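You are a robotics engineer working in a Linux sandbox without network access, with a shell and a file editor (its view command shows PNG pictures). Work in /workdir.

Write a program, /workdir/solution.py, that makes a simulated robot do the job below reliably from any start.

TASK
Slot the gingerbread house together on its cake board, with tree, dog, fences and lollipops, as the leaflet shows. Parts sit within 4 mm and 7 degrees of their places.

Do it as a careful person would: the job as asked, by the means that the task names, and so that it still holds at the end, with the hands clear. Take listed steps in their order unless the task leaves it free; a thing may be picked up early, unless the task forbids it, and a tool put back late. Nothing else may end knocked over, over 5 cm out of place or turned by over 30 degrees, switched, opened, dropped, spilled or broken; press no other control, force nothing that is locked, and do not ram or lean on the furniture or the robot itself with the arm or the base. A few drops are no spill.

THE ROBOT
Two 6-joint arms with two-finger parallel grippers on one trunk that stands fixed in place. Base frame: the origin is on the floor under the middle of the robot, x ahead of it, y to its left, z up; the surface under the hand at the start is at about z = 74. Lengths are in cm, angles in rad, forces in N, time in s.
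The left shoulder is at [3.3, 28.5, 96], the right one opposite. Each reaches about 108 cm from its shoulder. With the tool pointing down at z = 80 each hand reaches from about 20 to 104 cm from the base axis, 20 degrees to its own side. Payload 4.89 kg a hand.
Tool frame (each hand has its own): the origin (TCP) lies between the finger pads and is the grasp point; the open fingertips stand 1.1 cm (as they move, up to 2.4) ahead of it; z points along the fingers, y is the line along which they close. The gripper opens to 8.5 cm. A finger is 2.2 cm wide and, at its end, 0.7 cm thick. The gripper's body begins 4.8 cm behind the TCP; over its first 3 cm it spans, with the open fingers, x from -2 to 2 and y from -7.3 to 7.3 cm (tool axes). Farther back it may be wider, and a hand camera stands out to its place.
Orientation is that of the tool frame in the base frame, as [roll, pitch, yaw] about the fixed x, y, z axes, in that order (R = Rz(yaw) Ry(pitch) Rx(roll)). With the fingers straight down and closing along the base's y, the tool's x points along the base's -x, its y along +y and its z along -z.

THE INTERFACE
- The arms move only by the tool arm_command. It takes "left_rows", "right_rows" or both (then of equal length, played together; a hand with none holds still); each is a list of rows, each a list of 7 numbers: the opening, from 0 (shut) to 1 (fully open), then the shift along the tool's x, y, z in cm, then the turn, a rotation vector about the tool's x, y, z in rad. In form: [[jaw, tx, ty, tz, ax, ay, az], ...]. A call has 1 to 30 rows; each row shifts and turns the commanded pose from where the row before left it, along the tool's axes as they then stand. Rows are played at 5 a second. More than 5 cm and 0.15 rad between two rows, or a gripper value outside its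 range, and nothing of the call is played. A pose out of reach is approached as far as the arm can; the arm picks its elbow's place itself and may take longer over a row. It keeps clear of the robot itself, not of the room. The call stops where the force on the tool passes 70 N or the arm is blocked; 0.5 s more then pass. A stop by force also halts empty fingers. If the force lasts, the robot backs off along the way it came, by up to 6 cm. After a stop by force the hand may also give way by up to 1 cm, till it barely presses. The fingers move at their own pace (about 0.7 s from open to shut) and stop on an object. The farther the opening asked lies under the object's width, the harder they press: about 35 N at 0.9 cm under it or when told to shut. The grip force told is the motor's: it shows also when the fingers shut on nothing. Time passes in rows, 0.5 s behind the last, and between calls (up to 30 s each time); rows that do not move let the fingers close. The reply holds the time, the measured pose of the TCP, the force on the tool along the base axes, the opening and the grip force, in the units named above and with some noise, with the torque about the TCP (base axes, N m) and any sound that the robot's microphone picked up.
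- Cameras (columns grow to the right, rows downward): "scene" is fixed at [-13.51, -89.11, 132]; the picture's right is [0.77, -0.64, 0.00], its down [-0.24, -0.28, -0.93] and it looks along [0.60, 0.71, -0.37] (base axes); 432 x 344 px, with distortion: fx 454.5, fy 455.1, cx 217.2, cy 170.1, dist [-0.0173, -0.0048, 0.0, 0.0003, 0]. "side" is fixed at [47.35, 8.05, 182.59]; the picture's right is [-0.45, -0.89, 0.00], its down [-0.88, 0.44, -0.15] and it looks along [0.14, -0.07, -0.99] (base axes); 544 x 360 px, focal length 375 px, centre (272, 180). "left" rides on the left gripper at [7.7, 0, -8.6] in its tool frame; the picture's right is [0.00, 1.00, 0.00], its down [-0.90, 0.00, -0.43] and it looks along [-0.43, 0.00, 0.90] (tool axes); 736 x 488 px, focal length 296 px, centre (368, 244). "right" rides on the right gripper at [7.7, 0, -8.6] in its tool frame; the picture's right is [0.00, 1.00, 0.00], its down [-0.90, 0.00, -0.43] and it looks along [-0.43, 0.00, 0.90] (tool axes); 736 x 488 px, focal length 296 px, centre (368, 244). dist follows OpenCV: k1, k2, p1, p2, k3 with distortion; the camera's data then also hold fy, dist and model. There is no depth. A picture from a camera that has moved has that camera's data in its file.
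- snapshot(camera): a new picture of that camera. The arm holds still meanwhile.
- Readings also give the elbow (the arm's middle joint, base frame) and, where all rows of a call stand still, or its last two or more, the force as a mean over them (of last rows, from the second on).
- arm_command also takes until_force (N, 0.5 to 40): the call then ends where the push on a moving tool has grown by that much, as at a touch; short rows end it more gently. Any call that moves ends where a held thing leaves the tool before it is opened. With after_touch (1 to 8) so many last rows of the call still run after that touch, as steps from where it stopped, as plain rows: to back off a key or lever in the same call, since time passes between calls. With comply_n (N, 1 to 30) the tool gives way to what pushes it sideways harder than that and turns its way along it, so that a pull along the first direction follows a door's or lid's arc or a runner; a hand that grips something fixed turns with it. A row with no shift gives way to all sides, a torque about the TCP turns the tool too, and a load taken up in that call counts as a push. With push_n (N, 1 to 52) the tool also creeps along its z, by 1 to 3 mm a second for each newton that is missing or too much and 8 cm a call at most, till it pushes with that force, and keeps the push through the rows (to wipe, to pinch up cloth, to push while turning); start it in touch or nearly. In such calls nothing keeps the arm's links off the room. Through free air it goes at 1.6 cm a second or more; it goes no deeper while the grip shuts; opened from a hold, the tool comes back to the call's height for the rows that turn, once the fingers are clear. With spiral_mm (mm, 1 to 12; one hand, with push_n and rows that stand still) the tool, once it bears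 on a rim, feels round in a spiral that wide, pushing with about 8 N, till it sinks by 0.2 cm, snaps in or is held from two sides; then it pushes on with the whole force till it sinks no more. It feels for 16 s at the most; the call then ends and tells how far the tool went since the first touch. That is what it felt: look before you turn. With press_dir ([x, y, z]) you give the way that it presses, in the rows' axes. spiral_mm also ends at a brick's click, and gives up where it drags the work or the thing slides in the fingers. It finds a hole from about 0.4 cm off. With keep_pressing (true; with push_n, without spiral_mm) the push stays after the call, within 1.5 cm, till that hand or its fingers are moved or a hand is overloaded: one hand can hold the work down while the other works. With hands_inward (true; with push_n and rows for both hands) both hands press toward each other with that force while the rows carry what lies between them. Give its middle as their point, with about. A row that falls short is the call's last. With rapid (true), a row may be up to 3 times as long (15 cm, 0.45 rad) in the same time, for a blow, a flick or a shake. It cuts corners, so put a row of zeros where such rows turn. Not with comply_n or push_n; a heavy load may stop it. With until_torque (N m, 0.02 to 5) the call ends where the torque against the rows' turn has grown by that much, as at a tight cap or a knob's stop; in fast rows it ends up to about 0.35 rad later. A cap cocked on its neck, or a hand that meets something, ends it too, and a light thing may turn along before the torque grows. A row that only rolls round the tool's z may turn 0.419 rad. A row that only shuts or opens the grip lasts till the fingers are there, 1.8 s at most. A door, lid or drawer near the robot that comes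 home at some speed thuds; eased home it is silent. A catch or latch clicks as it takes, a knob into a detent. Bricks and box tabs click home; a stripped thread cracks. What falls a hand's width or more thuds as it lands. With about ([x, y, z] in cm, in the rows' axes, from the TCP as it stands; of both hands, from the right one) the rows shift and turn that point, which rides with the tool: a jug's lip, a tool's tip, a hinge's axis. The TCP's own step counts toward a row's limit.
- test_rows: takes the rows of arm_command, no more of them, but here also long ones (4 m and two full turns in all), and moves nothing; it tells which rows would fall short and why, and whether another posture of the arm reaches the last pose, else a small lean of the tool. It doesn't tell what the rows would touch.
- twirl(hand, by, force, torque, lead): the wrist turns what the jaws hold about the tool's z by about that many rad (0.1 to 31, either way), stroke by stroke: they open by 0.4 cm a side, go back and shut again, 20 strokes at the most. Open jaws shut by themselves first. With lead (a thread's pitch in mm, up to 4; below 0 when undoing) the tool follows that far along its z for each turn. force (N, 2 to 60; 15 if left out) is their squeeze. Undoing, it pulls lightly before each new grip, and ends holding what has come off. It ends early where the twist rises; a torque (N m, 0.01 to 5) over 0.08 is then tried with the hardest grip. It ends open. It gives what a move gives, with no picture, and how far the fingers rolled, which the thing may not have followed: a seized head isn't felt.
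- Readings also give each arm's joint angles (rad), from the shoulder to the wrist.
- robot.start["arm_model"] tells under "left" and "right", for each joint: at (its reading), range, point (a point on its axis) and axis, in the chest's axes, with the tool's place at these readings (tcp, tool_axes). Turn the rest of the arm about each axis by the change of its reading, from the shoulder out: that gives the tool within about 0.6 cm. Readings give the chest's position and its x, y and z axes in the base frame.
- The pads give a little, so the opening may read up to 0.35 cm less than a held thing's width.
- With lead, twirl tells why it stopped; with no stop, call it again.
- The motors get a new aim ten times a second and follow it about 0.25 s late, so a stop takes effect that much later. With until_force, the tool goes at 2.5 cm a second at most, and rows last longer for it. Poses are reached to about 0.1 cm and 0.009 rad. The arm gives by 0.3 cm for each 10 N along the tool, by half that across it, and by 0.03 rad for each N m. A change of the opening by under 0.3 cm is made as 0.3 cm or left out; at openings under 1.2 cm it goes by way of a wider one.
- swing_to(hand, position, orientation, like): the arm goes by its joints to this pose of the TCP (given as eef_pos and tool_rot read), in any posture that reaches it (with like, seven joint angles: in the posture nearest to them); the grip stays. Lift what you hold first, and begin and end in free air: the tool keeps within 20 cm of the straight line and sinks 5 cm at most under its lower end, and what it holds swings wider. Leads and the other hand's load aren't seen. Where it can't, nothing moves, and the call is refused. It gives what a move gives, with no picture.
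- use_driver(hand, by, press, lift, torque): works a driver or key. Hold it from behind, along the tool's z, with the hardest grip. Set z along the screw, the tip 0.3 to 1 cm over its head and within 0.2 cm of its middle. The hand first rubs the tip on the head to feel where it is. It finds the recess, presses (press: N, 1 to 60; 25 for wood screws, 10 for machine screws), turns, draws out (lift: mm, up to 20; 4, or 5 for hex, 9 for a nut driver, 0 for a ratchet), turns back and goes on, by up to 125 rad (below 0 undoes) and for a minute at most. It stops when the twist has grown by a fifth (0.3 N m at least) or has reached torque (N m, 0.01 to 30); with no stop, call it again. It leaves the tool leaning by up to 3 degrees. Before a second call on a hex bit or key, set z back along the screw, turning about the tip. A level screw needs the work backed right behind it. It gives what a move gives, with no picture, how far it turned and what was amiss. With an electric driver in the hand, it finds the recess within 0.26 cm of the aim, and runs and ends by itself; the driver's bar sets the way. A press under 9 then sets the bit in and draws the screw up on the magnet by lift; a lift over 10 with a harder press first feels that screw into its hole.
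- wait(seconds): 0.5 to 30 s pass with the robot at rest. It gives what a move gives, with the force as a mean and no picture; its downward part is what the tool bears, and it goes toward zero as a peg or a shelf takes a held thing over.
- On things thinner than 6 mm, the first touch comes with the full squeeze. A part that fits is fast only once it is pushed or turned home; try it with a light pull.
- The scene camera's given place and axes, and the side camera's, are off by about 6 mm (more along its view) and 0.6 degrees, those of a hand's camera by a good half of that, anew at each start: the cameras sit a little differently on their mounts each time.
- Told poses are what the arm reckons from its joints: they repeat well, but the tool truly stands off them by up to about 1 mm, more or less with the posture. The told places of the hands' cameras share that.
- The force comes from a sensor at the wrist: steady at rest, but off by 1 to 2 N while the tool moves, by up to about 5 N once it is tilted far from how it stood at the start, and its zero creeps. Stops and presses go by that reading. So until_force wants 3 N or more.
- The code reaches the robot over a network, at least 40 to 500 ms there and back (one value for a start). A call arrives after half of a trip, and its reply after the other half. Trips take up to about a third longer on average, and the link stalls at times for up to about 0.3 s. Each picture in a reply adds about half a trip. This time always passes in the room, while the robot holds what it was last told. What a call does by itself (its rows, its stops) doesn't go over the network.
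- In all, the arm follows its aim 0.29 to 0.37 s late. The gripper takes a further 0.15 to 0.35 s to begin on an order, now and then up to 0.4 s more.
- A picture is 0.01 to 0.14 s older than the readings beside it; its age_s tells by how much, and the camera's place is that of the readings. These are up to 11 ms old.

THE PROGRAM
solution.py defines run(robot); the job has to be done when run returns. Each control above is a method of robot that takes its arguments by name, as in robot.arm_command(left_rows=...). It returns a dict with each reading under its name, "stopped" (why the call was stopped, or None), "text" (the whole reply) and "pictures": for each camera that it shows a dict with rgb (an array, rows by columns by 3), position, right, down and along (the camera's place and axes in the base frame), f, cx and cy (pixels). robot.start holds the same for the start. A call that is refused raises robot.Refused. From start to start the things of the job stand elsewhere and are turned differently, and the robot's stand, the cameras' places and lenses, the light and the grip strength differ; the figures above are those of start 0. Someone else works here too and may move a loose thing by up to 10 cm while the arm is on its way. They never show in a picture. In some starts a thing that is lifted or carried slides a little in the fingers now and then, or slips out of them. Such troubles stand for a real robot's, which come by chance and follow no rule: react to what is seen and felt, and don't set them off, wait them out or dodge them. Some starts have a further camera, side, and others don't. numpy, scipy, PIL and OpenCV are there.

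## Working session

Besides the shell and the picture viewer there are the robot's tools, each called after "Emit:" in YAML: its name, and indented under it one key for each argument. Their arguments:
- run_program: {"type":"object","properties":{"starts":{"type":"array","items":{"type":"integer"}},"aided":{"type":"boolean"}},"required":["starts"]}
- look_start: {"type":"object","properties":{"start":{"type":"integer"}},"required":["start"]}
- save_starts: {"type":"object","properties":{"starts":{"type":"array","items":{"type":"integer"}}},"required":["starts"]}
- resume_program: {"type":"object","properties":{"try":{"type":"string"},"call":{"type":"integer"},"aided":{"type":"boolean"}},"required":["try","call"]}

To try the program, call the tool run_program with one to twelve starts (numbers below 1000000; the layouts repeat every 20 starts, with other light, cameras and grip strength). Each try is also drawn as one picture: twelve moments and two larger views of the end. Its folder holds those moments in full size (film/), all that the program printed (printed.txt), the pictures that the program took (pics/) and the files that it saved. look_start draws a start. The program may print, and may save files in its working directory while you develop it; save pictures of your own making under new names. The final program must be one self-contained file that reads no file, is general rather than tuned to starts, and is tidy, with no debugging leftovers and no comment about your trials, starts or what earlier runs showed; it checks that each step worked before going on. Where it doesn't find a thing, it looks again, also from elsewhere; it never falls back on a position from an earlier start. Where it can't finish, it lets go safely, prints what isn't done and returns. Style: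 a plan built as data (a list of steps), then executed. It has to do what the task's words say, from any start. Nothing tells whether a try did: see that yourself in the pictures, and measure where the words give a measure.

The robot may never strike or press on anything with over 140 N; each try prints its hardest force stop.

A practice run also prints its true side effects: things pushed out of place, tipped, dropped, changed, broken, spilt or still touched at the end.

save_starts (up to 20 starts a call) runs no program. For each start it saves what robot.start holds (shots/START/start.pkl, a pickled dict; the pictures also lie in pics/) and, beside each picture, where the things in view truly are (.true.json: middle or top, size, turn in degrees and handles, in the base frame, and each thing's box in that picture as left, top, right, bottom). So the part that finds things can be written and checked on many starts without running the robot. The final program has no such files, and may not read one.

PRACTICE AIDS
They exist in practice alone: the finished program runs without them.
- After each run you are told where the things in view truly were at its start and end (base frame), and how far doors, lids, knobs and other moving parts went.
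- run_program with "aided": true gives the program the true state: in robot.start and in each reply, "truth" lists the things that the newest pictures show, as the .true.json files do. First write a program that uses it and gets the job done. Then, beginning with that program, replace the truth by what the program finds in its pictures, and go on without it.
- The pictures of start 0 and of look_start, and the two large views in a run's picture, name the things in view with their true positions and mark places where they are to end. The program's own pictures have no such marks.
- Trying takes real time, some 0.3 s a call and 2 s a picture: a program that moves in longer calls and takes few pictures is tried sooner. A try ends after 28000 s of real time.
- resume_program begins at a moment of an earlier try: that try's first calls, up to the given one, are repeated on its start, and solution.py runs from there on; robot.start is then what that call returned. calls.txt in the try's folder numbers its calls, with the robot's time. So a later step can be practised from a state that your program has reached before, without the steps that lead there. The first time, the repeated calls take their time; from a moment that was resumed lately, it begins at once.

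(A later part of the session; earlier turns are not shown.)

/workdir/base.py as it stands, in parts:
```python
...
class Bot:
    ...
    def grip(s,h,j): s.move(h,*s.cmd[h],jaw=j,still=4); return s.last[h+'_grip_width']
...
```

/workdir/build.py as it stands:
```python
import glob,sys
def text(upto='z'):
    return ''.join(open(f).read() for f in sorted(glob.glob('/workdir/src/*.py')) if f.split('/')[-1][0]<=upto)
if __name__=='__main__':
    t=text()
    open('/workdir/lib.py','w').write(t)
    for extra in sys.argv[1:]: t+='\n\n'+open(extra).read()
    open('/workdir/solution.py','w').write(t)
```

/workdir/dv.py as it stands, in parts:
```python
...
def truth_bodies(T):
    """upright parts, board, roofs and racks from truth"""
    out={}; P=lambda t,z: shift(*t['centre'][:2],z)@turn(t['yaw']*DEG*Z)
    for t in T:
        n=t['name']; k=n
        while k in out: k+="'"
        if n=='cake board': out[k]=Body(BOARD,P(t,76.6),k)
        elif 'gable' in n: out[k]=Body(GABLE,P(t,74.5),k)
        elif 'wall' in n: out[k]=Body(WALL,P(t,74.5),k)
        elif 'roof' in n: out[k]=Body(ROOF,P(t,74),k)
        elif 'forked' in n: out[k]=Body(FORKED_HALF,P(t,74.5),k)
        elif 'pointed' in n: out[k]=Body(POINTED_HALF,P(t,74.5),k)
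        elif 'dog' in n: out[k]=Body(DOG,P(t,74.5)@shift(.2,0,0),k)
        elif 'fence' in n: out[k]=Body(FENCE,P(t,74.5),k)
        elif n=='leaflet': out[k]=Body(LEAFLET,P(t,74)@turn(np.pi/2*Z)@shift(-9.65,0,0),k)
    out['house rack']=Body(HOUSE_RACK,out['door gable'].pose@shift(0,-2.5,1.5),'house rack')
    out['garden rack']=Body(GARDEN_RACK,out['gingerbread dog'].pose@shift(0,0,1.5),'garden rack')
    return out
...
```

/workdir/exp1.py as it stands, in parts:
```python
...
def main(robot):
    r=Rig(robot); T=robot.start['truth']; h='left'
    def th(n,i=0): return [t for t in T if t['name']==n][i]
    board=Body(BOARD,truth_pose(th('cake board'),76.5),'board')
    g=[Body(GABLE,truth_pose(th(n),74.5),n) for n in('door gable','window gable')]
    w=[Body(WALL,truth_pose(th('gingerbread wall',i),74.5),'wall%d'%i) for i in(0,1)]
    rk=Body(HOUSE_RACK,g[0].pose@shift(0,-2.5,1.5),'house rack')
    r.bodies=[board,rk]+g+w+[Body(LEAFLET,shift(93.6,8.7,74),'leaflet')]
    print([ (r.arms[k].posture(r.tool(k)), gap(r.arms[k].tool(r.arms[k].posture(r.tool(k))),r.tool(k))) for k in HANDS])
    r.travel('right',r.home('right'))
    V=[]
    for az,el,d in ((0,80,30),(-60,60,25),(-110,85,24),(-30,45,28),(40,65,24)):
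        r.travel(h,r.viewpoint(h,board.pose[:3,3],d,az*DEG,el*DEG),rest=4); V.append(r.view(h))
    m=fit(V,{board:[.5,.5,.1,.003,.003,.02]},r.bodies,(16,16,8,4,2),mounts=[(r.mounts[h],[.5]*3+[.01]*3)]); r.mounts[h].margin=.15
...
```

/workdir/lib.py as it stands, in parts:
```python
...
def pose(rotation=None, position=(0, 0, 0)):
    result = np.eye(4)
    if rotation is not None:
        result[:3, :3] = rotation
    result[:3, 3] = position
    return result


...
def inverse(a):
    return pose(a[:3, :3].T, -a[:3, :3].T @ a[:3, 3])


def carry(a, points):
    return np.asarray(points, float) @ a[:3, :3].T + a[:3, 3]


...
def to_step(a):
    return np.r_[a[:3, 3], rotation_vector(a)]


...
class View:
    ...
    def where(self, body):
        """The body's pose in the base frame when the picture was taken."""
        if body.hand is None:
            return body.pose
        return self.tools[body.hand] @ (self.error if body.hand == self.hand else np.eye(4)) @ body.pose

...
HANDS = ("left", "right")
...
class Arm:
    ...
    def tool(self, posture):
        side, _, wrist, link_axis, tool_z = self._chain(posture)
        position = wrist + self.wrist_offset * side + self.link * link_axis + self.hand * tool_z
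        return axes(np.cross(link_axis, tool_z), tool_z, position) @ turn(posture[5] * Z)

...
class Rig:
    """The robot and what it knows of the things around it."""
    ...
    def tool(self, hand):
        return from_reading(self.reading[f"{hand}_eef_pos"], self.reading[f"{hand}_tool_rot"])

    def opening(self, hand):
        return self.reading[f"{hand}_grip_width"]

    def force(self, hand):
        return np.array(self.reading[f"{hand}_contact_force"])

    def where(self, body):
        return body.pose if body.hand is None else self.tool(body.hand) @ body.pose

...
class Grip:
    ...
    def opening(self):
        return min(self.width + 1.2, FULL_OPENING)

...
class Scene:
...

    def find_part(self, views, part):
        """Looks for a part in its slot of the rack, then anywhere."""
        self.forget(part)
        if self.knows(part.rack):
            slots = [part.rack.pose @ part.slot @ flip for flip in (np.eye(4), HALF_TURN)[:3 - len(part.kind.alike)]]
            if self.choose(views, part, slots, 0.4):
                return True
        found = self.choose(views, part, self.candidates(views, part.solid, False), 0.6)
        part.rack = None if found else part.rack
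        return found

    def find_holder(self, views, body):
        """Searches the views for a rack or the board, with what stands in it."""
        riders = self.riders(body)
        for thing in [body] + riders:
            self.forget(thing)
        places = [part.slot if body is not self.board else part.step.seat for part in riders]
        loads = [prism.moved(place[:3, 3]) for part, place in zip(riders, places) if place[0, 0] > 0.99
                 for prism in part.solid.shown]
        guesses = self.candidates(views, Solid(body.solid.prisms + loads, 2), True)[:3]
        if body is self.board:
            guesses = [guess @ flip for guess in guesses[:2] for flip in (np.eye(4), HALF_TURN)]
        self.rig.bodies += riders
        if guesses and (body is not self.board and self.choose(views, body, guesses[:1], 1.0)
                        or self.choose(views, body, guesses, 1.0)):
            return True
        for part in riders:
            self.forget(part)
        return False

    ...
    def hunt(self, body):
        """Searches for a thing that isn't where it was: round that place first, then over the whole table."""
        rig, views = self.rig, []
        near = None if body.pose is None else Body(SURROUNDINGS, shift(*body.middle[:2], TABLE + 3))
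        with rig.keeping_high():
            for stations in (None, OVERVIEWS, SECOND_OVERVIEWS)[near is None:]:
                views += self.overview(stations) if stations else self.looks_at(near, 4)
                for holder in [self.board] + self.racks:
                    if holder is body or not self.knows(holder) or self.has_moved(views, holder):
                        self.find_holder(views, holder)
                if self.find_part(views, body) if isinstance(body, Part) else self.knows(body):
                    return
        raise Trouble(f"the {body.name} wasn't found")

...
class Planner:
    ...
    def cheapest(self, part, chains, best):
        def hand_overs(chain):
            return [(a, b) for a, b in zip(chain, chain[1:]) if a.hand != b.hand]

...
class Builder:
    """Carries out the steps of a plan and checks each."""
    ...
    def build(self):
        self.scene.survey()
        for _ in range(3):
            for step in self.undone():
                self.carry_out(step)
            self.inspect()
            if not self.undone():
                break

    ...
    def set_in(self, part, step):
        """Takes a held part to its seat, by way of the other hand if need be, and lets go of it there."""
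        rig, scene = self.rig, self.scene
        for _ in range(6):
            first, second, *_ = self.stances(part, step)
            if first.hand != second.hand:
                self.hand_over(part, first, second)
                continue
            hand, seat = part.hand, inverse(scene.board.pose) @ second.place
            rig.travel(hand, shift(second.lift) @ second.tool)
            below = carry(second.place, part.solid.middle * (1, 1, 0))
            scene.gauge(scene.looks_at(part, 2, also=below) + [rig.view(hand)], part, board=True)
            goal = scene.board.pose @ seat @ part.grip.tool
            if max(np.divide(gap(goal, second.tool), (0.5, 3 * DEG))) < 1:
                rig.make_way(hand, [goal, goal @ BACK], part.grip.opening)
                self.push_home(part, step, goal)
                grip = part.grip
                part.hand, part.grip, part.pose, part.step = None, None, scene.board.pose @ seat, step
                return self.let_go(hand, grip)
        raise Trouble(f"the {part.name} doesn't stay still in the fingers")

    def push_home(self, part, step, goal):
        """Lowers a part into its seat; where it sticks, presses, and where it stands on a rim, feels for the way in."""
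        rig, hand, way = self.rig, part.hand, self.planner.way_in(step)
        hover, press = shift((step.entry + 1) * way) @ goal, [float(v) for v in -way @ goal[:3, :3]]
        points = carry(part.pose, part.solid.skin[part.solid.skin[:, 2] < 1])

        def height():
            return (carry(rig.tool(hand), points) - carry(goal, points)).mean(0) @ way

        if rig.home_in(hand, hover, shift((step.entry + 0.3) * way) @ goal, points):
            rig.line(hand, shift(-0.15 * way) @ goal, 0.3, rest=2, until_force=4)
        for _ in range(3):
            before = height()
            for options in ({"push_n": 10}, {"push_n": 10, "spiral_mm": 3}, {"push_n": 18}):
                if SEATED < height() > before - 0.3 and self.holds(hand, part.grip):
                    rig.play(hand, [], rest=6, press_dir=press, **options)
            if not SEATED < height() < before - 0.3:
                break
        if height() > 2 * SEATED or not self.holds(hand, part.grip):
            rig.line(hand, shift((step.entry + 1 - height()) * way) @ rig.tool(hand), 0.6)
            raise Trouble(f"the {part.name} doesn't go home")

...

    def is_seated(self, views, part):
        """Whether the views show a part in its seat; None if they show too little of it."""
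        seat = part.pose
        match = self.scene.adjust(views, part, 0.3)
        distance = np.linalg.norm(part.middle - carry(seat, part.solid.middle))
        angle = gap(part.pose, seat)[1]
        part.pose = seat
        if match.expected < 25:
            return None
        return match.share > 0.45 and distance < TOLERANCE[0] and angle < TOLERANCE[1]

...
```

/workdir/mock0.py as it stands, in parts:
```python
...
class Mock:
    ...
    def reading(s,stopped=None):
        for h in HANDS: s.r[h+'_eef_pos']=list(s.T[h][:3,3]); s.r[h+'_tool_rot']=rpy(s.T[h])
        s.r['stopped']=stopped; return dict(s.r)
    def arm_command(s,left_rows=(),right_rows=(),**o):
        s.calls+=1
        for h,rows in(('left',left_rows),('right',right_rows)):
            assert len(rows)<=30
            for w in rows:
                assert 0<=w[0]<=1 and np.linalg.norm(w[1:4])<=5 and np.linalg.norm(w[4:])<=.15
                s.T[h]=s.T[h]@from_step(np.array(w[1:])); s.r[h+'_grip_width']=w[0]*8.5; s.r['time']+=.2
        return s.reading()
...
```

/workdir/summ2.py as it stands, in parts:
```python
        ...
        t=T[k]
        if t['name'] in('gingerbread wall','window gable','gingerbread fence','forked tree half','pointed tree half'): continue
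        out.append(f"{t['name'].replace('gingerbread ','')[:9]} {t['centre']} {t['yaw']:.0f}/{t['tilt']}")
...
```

```bash
cd /workdir && cat m0.txt m1.txt | grep -v "^ roof p\|no grip" | cut -c1-700 | tail -22; cat > devrun.py <<'EOF'
import pickle as _pk, time as _tm, re as _re, traceback as _tb
np.set_printoptions(precision=2,suppress=True,linewidth=200)
_LOG=[]; _S=dict(calls=0,depth=0,rig=None,builder=None); _F=open('trace.txt','w')
def _t(*a): print(f"[{_S['calls']}]"+' '*_S['depth'],*a,file=_F,flush=True)
def _d(a,b):
    s=to_step(inverse(a)@b); return f"{s[:3].round(2)}{np.degrees(s[3:]).round(1)}".replace('  ',' ')
def _desc(s): return f"{s.hand[0]}{'' if s.place is None else '/%d'%np.degrees(np.arccos(-s.tool[2,2].clip(-1,1)))}:w{s.grip.width}:{s.cost:.1f}+{s.crowding or 0:.1f}"
class _Robot:
    def __init__(s,r): s.r=r; s.start=r.start; s.Refused=r.Refused
    def snapshot(s,**k): _S['calls']+=1; return s.r.snapshot(**k)
    def arm_command(s,**k):
        _S['calls']+=1; r=s.r.arm_command(**k); h='left' if 'left_rows' in k else 'right'
        o={a:b for a,b in k.items() if 'rows' not in a and a!='press_dir'}
        extra=[l for l in r['text'].split('\n') if l.strip() and not _re.match(r'(time|left_|right_|chest|truth)',l)]
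        if o or r['stopped'] or any('ound' in l or 'heard' in l for l in extra):
            _t('cmd',h,o,'pos',np.array(r[h+'_eef_pos']),'F',np.array(r[h+'_contact_force']),'w',r[h+'_grip_width'],'|',(r['stopped'] or '')[:60],'|',' '.join(extra)[:260] if 'push_n' in o or not r['stopped'] or 'ound' in r['text'] else '')
        _S['last']=r; return r
_oldview=Rig.view
def _view(self,hand,picture=None):
    v=_oldview(self,hand,picture); sc=_S['builder'].scene
    _LOG.append(dict(hand=hand,call=_S['calls'] if picture is None else 0,f=v.focal,tools=v.tools,openings=v.openings,mount=v.mount.pose.copy(),nominal=self.nominal[hand],gains=v.mount.gains,time=self.reading['time'],
        bodies=[(k,b.name,b.pose.copy(),b.hand,b in self.bodies) for k,b in enumerate([sc.board,sc.leaflet]+sc.racks+sc.parts) if b.pose is not None],truth=self.reading.get('truth')))
    v.number=len(_LOG)-1
    return v
Rig.view=_view
_oldfit=fit
def fit(views,free,*a,**k):
    first={b:b.pose for b in free}; m=_oldfit(views,free,*a,**k)
    _t('fit',[v.number for v in views] if len(views)<7 else len(views),*[f"{b.name} {m[b].found}/{m[b].expected}={m[b].share:.2f} {_d(first[b],b.pose)}" for b in free])
    return m
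def _wrap(cls,name,before=None,after=None):
    old=getattr(cls,name)
    def new(s,*a,**k):
        _t(name,*(before(s,*a,**k) if before else ())); _S['depth']+=1
        try: r=old(s,*a,**k)
        except Trouble as e: _t('TROUBLE',e); raise
        finally: _S['depth']-=1
        if after: _t(' ->',*after(s,r,*a,**k))
        return r
    setattr(cls,name,new)
def _truth(rig,body):
    key={'wall':'gingerbread wall','dog':'gingerbread dog','fence':'gingerbread fence'}.get(body.name,body.name)
    T=[t for t in rig.reading.get('truth') or [] if t['name']==key]
    if not T or body.pose is None: return ()
    m=carry(rig.where(body),body.solid.middle); t=min(T,key=lambda t:np.linalg.norm(m-t['centre']))
    return 'vs truth',(m-t['centre']).round(2),'tilt',t['tilt']
_n=lambda s,*a,**k:[x.name for x in a if isinstance(x,Body)]+[x for x in a if isinstance(x,str)]
_wrap(Builder,'carry_out',lambda s,st:(st.part,'t=%.0f cpu=%.0f'%(s.rig.reading['time'],_tm.process_time())))
_wrap(Builder,'stances',None,lambda s,r,*a:map(_desc,r))
_wrap(Builder,'grasp',_n,lambda s,r,h,*a:('width',s.rig.opening(h),s.rig.force(h)))
_wrap(Builder,'hand_over',_n)
_wrap(Builder,'push_home',None,lambda s,r,p,st,g:(_d(g@p.pose,s.rig.where(p)),))
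_wrap(Builder,'is_seated',_n,lambda s,r,v,p:(r,*_truth(s.rig,p)))
_wrap(Builder,'inspect'); _wrap(Builder,'recover')
_wrap(Scene,'locate',_n,lambda s,r,p:(p.middle,*_truth(s.rig,p)))
_wrap(Scene,'hunt',_n); _wrap(Scene,'find_holder',_n,lambda s,r,v,b:(r,)); _wrap(Scene,'find_part',_n,lambda s,r,v,p:(r,*_truth(s.rig,p)))
_wrap(Scene,'has_moved',_n,lambda s,r,*a:(r,))
_wrap(Scene,'gauge',_n,lambda s,r,v,p,**k:_truth(s.rig,p))
_wrap(Scene,'survey',None,lambda s,r:('leaflet',None if s.leaflet.pose is None else (s.leaflet.middle,np.degrees(to_step(s.leaflet.pose)[5])),*_truth(s.rig,s.leaflet),[_d(s.rig.nominal[h],s.rig.mounts[h].pose) for h in HANDS]))
_init=Builder.__init__
def _newinit(s,robot,plan): _S['builder']=s; _init(s,robot,plan)
Builder.__init__=_newinit
_run=run
def run(robot):
    try: _run(_Robot(robot))
    except Exception: _t(_tb.format_exc()); raise
    finally: _t('end cpu',_tm.process_time()); _pk.dump(_LOG,open('log.pkl','wb'))
EOF
python3 build.py devrun.py
```

```text
START 0
 door g[l/0:0.1+0.0 l/0:0.0+0.0] window[l/0:0.1+0.0 l/0:0.0+0.0] wall[l/0:0.1+0.0 l/0:0.1+0.0] wall[l/0:0.1+0.0 l/0:0.1+0.0] roof p[l/14:0.5+0.0 l/19:0.6+0.0] roof p[l/0:0.0+0.0 l/35:0.6+0.0] pepper[r/29:1.7+2.0 r/14:1.6+1.4] forked[r/0:0.1+0.0 r/0:0.1+0.0] pointe[r/0:0.2+0.0 r/0:0.1+1.8] dog[r/0:0.2+0.0 r/0:0.0+0.0] fence[l/0:0.1+0.8 l/0:0.1+0.4] fence[r/0:0.2+0.8 r/0:0.0+0.4] red lo[r/36:1.1+1.9 r/54:2.2+0.0] yellow[l/3:0.4+0.1 r/0:0.1+0.0]The gingerbread house is finished.
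calls 289 pics 119 sim 753 cpu 79
START 2
 door g[l/0:0.2+0.0 l/0:0.0+0.0] window[l/0:0.2+0.0 l/0:0.0+0.0] wall[l/0:0.2+0.0 l/0:0.1+0.0] wall[l/0:0.2+0.0 l/0:0.1+0.0] roof p[r/0:0.1+0.0 r/35:0.6+0.0] roof p[l/0:0.1+0.0 l/35:0.7+0.0] pepper[r/0:0.2+1.3 r/0:0.1+1.7] forked[r/0:0.1+0.0 r/0:0.2+0.0] pointe[r/0:0.2+0.0 r/0:0.9+1.8] dog[l/0:0.6+0.0 l/0:0.0+0.0] fence[l/0:0.1+0.8 l/0:0.0+0.4] fence[l/0:0.5+0.8 l/0:0.0+0.4] red lo[r/0:0.1+1.8 l/0:0.2+0.0] yellow[r/0:0.0+1.8 l/0:0.1+0.0]The gingerbread house is finished.
calls 297 pics 122 sim 777 cpu 76
START 4
 door g[l/0:0.1+0.0 l/0:0.0+0.0] window[l/0:0.1+0.0 l/0:0.0+0.0] wall[l/0:0.1+0.0 l/0:0.1+0.0] wall[l/0:0.1+0.0 l/0:0.1+0.0] roof p[l/0:0.0+0.0 l/35:0.6+0.0] roof p[r/0:0.0+0.0 r/35:0.6+0.0] pepper[r/0:0.2+1.3 r/0:0.1+1.7] forked[r/0:0.2+0.0 r/0:0.1+0.0] pointe[r/0:0.1+0.0 r/0:0.1+1.8] dog[r/0:0.2+0.0 r/0:0.1+0.0] fence[r/0:0.1+0.8 r/0:0.1+0.4] fence[r/0:0.1+0.8 r/0:0.1+0.4] red lo[l/36:1.1+2.1 l/54:2.2+0.0] yellow[r/30:2.5+1.8 l/0:0.1+0.0]The gingerbread house is finished.
calls 292 pics 119 sim 771 cpu 73
START 1
 door g[l/0:0.1+0.0 l/0:0.1+0.0] window[l/0:0.1+0.0 l/0:0.1+0.0] wall[l/0:0.1+0.0 l/0:0.1+0.0] wall[l/0:0.1+0.0 l/0:0.1+0.0] roof p[r/0:0.0+0.0 r/35:0.7+0.0] roof p[r/0:0.1+0.0 r/35:0.6+0.0]roof panel: the right hand finds no clear way
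Stopping: the roof panel can't be set in
Not done: roof panel, peppermint stick, forked tree half, pointed tree half, dog, fence, fence, red lollipop, yellow lollipop
calls 137 pics 56 sim 329 cpu 58
START 3
Stopping: the yellow lollipop can't be set in
Not done: yellow lollipop
calls 287 pics 123 sim 798 cpu 94
```

Emit:
run_program:
  starts: [0]
  aided: true

```text
start 0: the program ran to its end; ended at 1494 s after 597 calls; force stops 0; side effects: gingerhouse back broken; gingerhouse roof broken; picture: runs/013_start0/film.png
truly, at the start (base frame, cm): cake board middle [63.7, 10.2, 75.3], turned 9.0 degrees; window gable middle [82.9, 36.2, 81.1], turned -101.0 degrees; door gable middle [78.0, 37.2, 81.1], turned -101.0 degrees; gingerbread wall middle [68.2, 39.0, 78.0], turned -101.0 degrees; gingerbread wall middle [73.1, 38.1, 78.0], turned -101.0 degrees; roof panel middle [50.4, 34.9, 75.3], turned -167.0 degrees; roof panel middle [51.8, -26.2, 75.3], turned 152.0 degrees; peppermint stick middle [69.6, -30.9, 74.7], turned -101.0 degrees; forked tree half middle [74.5, -16.6, 78.7], turned -90.0 degrees; pointed tree half middle [74.5, -24.4, 79.2], turned -90.0 degrees; gingerbread dog middle [70.5, -20.3, 77.8], turned -90.0 degrees; gingerbread fence middle [66.5, -16.6, 76.7], turned -90.0 degrees; gingerbread fence middle [66.5, -24.4, 76.7], turned -90.0 degrees; red lollipop middle [86.7, -20.6, 74.5], turned 9.0 degrees; yellow lollipop middle [73.9, -8.4, 75.0], turned 42.0 degrees; biscuit rack middle [70.5, -20.5, 75.0], turned -90.0 degrees
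truly, at the end (base frame, cm): cake board middle [63.6, 10.2, 75.3], turned 10.0 degrees; window gable middle [68.4, 17.9, 81.8], turned -171.0 degrees; door gable middle [69.8, 10.0, 81.8], turned -170.0 degrees; gingerbread wall middle [63.5, 12.9, 80.1], turned 100.0 degrees; gingerbread wall middle [74.6, 14.9, 80.1], turned 100.0 degrees; roof panel middle [58.3, 36.0, 75.3], turned -179.0 degrees; roof panel middle [51.8, -26.2, 75.3], turned 152.0 degrees; peppermint stick middle [69.6, -30.9, 74.7], turned -101.0 degrees; forked tree half middle [74.5, -16.6, 78.7], turned -90.0 degrees; pointed tree half middle [74.5, -24.4, 79.2], turned -90.0 degrees; gingerbread dog middle [70.5, -20.3, 77.8], turned -90.0 degrees; gingerbread fence middle [66.5, -16.6, 76.7], turned -90.0 degrees; gingerbread fence middle [66.5, -24.4, 76.7], turned -90.0 degrees; red lollipop middle [86.7, -20.6, 74.5], turned 9.0 degrees; yellow lollipop middle [73.9, -8.4, 75.0], turned 42.0 degrees; biscuit rack middle [75.4, 37.3, 75.0], turned -100.0 degrees
door gable: the door gable isn't in its seat
door gable: the door gable isn't where it was
door gable: the door gable isn't in its seat
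door gable: the door gable isn't where it was
window gable: the window gable isn't in its seat
window gable: the window gable doesn't go home
window gable: the window gable isn't in its seat
window gable: the window gable isn't in its seat
window gable: the window gable isn't in its seat
window gable: the right arm can't make way
roof panel: the roof panel can't be made out in the fingers
roof panel: the roof panel can't be made out in the fingers
roof panel: the roof panel can't be made out in the fingers
roof panel: the roof panel can't be made out in the fingers
roof panel: the roof panel can't be made out in the fingers
roof panel: the roof panel can't be made out in the fingers
roof panel: the roof panel can't be made out in the fingers
roof panel: the roof panel can't be made out in the fingers
Stopping: the roof panel can't be set in
Not done: roof panel, roof panel, peppermint stick, forked tree half, pointed tree half, dog, fence, fence, red lollipop, yellow lollipop
```

```bash
cd /workdir && wc runs/013_start0/trace.txt && grep -v "fit [0-9]" runs/013_start0/trace.txt | cut -c1-330 | head -120
```

```text
 1076 12729 74939 runs/013_start0/trace.txt
[0] survey
[44]  find_holder garden rack
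[44]   -> True
[44]  find_holder house rack
[44]   -> True
[44]  find_part door gable
[44]   -> True vs truth [ 0.05 -0.01 -0.15] tilt 0
[44]  find_part window gable
[44]   -> True vs truth [ 0.05  0.06 -0.1 ] tilt 0
[44]  find_part wall
[44]   -> True vs truth [ 0.03  0.04 -0.22] tilt 0
[44]  find_part wall
[44]   -> True vs truth [ 0.01  0.09 -0.21] tilt 0
[44]  find_part forked tree half
[44]   -> True vs truth [-0.01  0.04 -0.12] tilt 0
[44]  find_part pointed tree half
[44]   -> True vs truth [-0.01  0.04  0.01] tilt 0
[44]  find_part dog
[44]   -> True vs truth [-0.01  0.02  0.03] tilt 0
[44]  find_part fence
[44]   -> True vs truth [-0.    0.03 -0.04] tilt 0
[44]  find_part fence
[44]   -> True vs truth [-0.03  0.07 -0.01] tilt 0
[44]  find_part roof panel
[44]   -> True vs truth [ 0.07  0.07 -0.03] tilt 0
[44]  find_part roof panel
[44]   -> True vs truth [-0.04 -0.01 -0.02] tilt 0
[44]  find_part peppermint stick
[44]   -> True vs truth [ 0.03 -0.05  0.02] tilt 9
[44]  find_part red lollipop
[44]   -> True vs truth [ 0.08 -0.02  0.01] tilt 90
[44]  find_part yellow lollipop
[44]   -> True vs truth [0.01 0.01 0.05] tilt 78
[44]  -> leaflet (array([103.48,   9.56,  87.3 ]), np.float64(-1.0378833448593239)) ['[-0.63 -0.07 0.04][-0.2 -0.1 -0. ]', '[0.04 0.16 0.03][ 0.  0.3 -0.3]']
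[44] carry_out door gable t=106 cpu=42
[44]  locate door gable
[48]   has_moved house rack
[48]    fit [20, 21] house rack 182/192=0.95 [-0.01 -0.05 -0.01][ 0. -0. 0.]
[48]    -> False
[48]   fit [20, 21] house rack 181/191=0.95 [-0.01 -0.04 -0. ][ 0. -0. 0.]
[48]   fit [20, 21] door gable 185/216=0.86 [ 0.09 -0.01 0.02][-0.4 -0.2 0.5]
[48]   -> [78.03 37.14 80.96] vs truth [ 0.03 -0.06 -0.14] tilt 0
[48]  stances
[48]   -> l/0:w0.7:0.1+0.0 l/0:w0.7:0.0+0.0
[50]  has_moved door gable
[50]   fit [22] door gable 99/102=0.97 [-0.06 -0.02 0.08][ 0.2 0.2 -0. ]
[50]   -> False
[50]  grasp door gable left
[52]   cmd left {'until_force': 5} pos [78.03 37.25 86.65] F [ 0.5 -0.3  1. ] w 1.94 |  | left joints allow a turn about the tool's z of: [4.189, -1.745]
[53]   -> width 0.49 [ 0.5 -0.5  0.7]
[54]  stances
[54]   -> l:w0.7:0.0+0.0 l/0:w0.7:0.0+0.0
[60]  gauge door gable
[60]   has_moved cake board
[60]    fit [23, 24, 25] cake board 818/821=1.00 [ 0.01 0.03 -0.02][ 0. -0. 0.]
[60]    -> False
[60]   fit [23, 24, 25] door gable 349/452=0.77 [ 0.  -0.26 0.09][-1.6 0.2 0.3]
[60]   fit [23, 24, 25] door gable 356/453=0.79 [-0.  -0.02 -0.02][-0.2 0.1 -0.2] cake board 846/848=1.00 [ 0.01 0.03 -0.02][ 0. -0. 0.]
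[60]   -> vs truth [ 0.03  0.02 -0.1 ] tilt 0
[60]  push_home
[62]   cmd left {'until_force': 6} pos [69.91 10.18 89.08] F [ 0.4 -0.5 -0.3] w 0.49 |  | left joints allow a turn about the tool's z of: [3.491, -2.618]
[64]   cmd left {'until_force': 6} pos [69.83 10.1  89.09] F [ 0.4  0.2 -0.2] w 0.49 |  | left joints allow a turn about the tool's z of: [3.491, -2.618]
[66]   cmd left {'until_force': 6} pos [69.92 10.16 89.12] F [ 0.6  0.  -0.2] w 0.49 |  | left joints allow a turn about the tool's z of: [3.491, -2.618]
[67]   cmd left {'until_force': 4} pos [69.93 10.1  88.74] F [ 0.  -0.4  1. ] w 0.49 | stopped in row 4 (left hand): the force on the tool changed  | 
[68]   cmd left {'push_n': 10} pos [69.91 10.07 88.74] F [-1.9  0.2  8.2] w 0.49 |  | left joints allow a turn about the tool's z of: [3.491, -2.618]
[69]   cmd left {'push_n': 10, 'spiral_mm': 3} pos [69.81 10.19 87.33] F [0.9 0.4 1.4] w 0.49 | stopped in row 6 (left hand): it sank and bears again, or is | left joints allow a turn about the tool's z of: [3.491, -2.618] the left tool went since the first touch: [-0.11, 0.1, -1.39] stopped in row 6 (left hand): it sank and bea
[69]   -> [ 0.06 -0.1 -0.07][ 0.  0.1 -0.3]
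[75]  fit [26, 27] cake board 470/474=0.99 [-0.01 0.01 0. ][-0. -0. -0.]
[75]  is_seated door gable
[75]   fit [26, 27] door gable 249/303=0.82 [ 0.03 -0.01 -0.08][ 4.8 -0.1 -0.9]
[75]   -> False vs truth [ 0.15 -0.4  -0.04] tilt 4
[77]  fit [26, 27, 28] cake board 778/787=0.99 [-0.01 0.  -0.01][0. 0. 0.]
[77]  is_seated door gable
[77]   fit [26, 27, 28] door gable 331/421=0.79 [ 0.07 0.13 -0.08][ 5.2 -0.1 0.4]
[77]   -> False vs truth [ 0.15 -0.4  -0.05] tilt 4
[79]  fit [26, 27, 28, 29] cake board 1086/1098=0.99 [-0. -0. 0.][-0. 0. -0.]
[79]  is_seated door gable
[79]   fit [26, 27, 28, 29] door gable 481/611=0.79 [ 0.06 -0.06 -0.06][ 4.5 -0. -0.1]
[79]   -> False vs truth [ 0.14 -0.4  -0.05] tilt 4
[79]  recover
[79]  locate door gable
[83]   fit [30, 31] door gable 256/305=0.84 [ 0.02 0.07 -0.06][ 5.2 -0. -0.8]
[83]   -> [69.75 10.51 81.67] vs truth [ 0.05  0.11 -0.13] tilt 4
[83]  stances
[83]   -> r/5:w0.7:0.1+0.0 r/0:w0.7:0.0+0.0
[86]  has_moved door gable
[86]   fit [32] door gable 37/133=0.28 [-0.  0.13 0. ][1.4 0.1 0.9]
[86]   -> True
[86]  recover
[86]  locate door gable
[90]   fit [33, 34] door gable 206/276=0.75 [0.07 0.09 0.01][7.3 0. 2.1]
[90]   -> [69.55 11.23 81.56] vs truth [-0.05  0.03 -0.14] tilt 13
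[90]  stances
[90]   -> l/12:w0.7:0.1+0.0 l/0:w0.7:0.0+0.0
[93]  has_moved door gable
[93]   fit [35] door gable 98/101=0.97 [-0.07 0.01 0.06][-0.3 0.3 -0.7]
[93]   -> False
[93]  grasp door gable left
[95]   cmd left {'until_force': 5} pos [69.36 12.49 87.08] F [ 0.5 -0.1  0.8] w 1.86 |  | left joints allow a turn about the tool's z of: [3.316, -2.618]
[96]   -> width 0.49 [ 0.5 -0.4  1.1]
[97]  stances
[97]   -> l:w0.7:0.0+0.0 l/0:w0.7:0.0+0.0
[103]  gauge door gable
[103]   has_moved cake board
[103]    fit [36, 37, 38] cake board 818/823=0.99 [0.  0.03 0. ][-0. -0.  0.2]
[103]    -> False
[103]   fit [36, 37, 38] door gable 351/450=0.78 [ 0.08 -0.26 0.07][-1.6 -0.6 0.3]
[103]   fit [36, 37, 38] door gable 359/454=0.79 [-0.  -0.01 -0.01][-0.2 0.1 -0.2] cake board 829/834=0.99 [0.01 0.03 0.01][ 0. -0.  0.2]
[103]   -> vs truth [ 0.04  0.08 -0.08] tilt 0
[103]  push_home
[105]   cmd left {'until_force': 6} pos [69.82 10.17 89.12] F [ 0.2  0.  -0.4] w 0.49 |  | left joints allow a turn about the tool's z of: [3.491, -2.618]
[107]   cmd left {'until_force': 6} pos [69.81 10.15 89.16] F [ 0.5  0.3 -0.4] w 0.49 |  | left joints allow a turn about the tool's z of: [3.491, -2.618]
[109]   cmd left {'until_force': 6} pos [69.81 10.14 89.06] F [ 0.2  0.2 -0.1] w 0.49 |  | left joints allow a turn about the tool's z of: [3.491, -2.618]
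[110]   cmd left {'until_force': 4} pos [69.85 10.11 88.78] F [0.1 0.1 1.4] w 0.49 | stopped in row 4 (left hand): the force on the tool changed  | 
[111]   cmd left {'push_n': 10} pos [69.84 10.12 88.78] F [-1.3  1.2  9.6] w 0.49 |  | left joints allow a turn about the tool's z of: [3.491, -2.618]
[112]   cmd left {'push_n': 10, 'spiral_mm': 3} pos [69.8  10.47 87.34] F [0.4 0.6 0.9] w 0.49 | stopped in row 6 (left hand): it sank and bears again, or is | left joints allow a turn about the tool's z of: [3.491, -2.618] the left tool went since the first touch: [-0.03, 0.33, -1.43] stopped in row 6 (left hand): it sank and b
[112]   -> [-0.58 -0.17 -0.06][0.7 2.4 0.2]
[118]  fit [39, 40] cake board 472/474=1.00 [0.05 0.  0. ][-0. -0. -0.]
[118]  is_seated door gable
[118]   fit [39, 40] door gable 241/284=0.85 [-0.1  0.04 -0.08][ 5.7 -0.1 -0.5]
```

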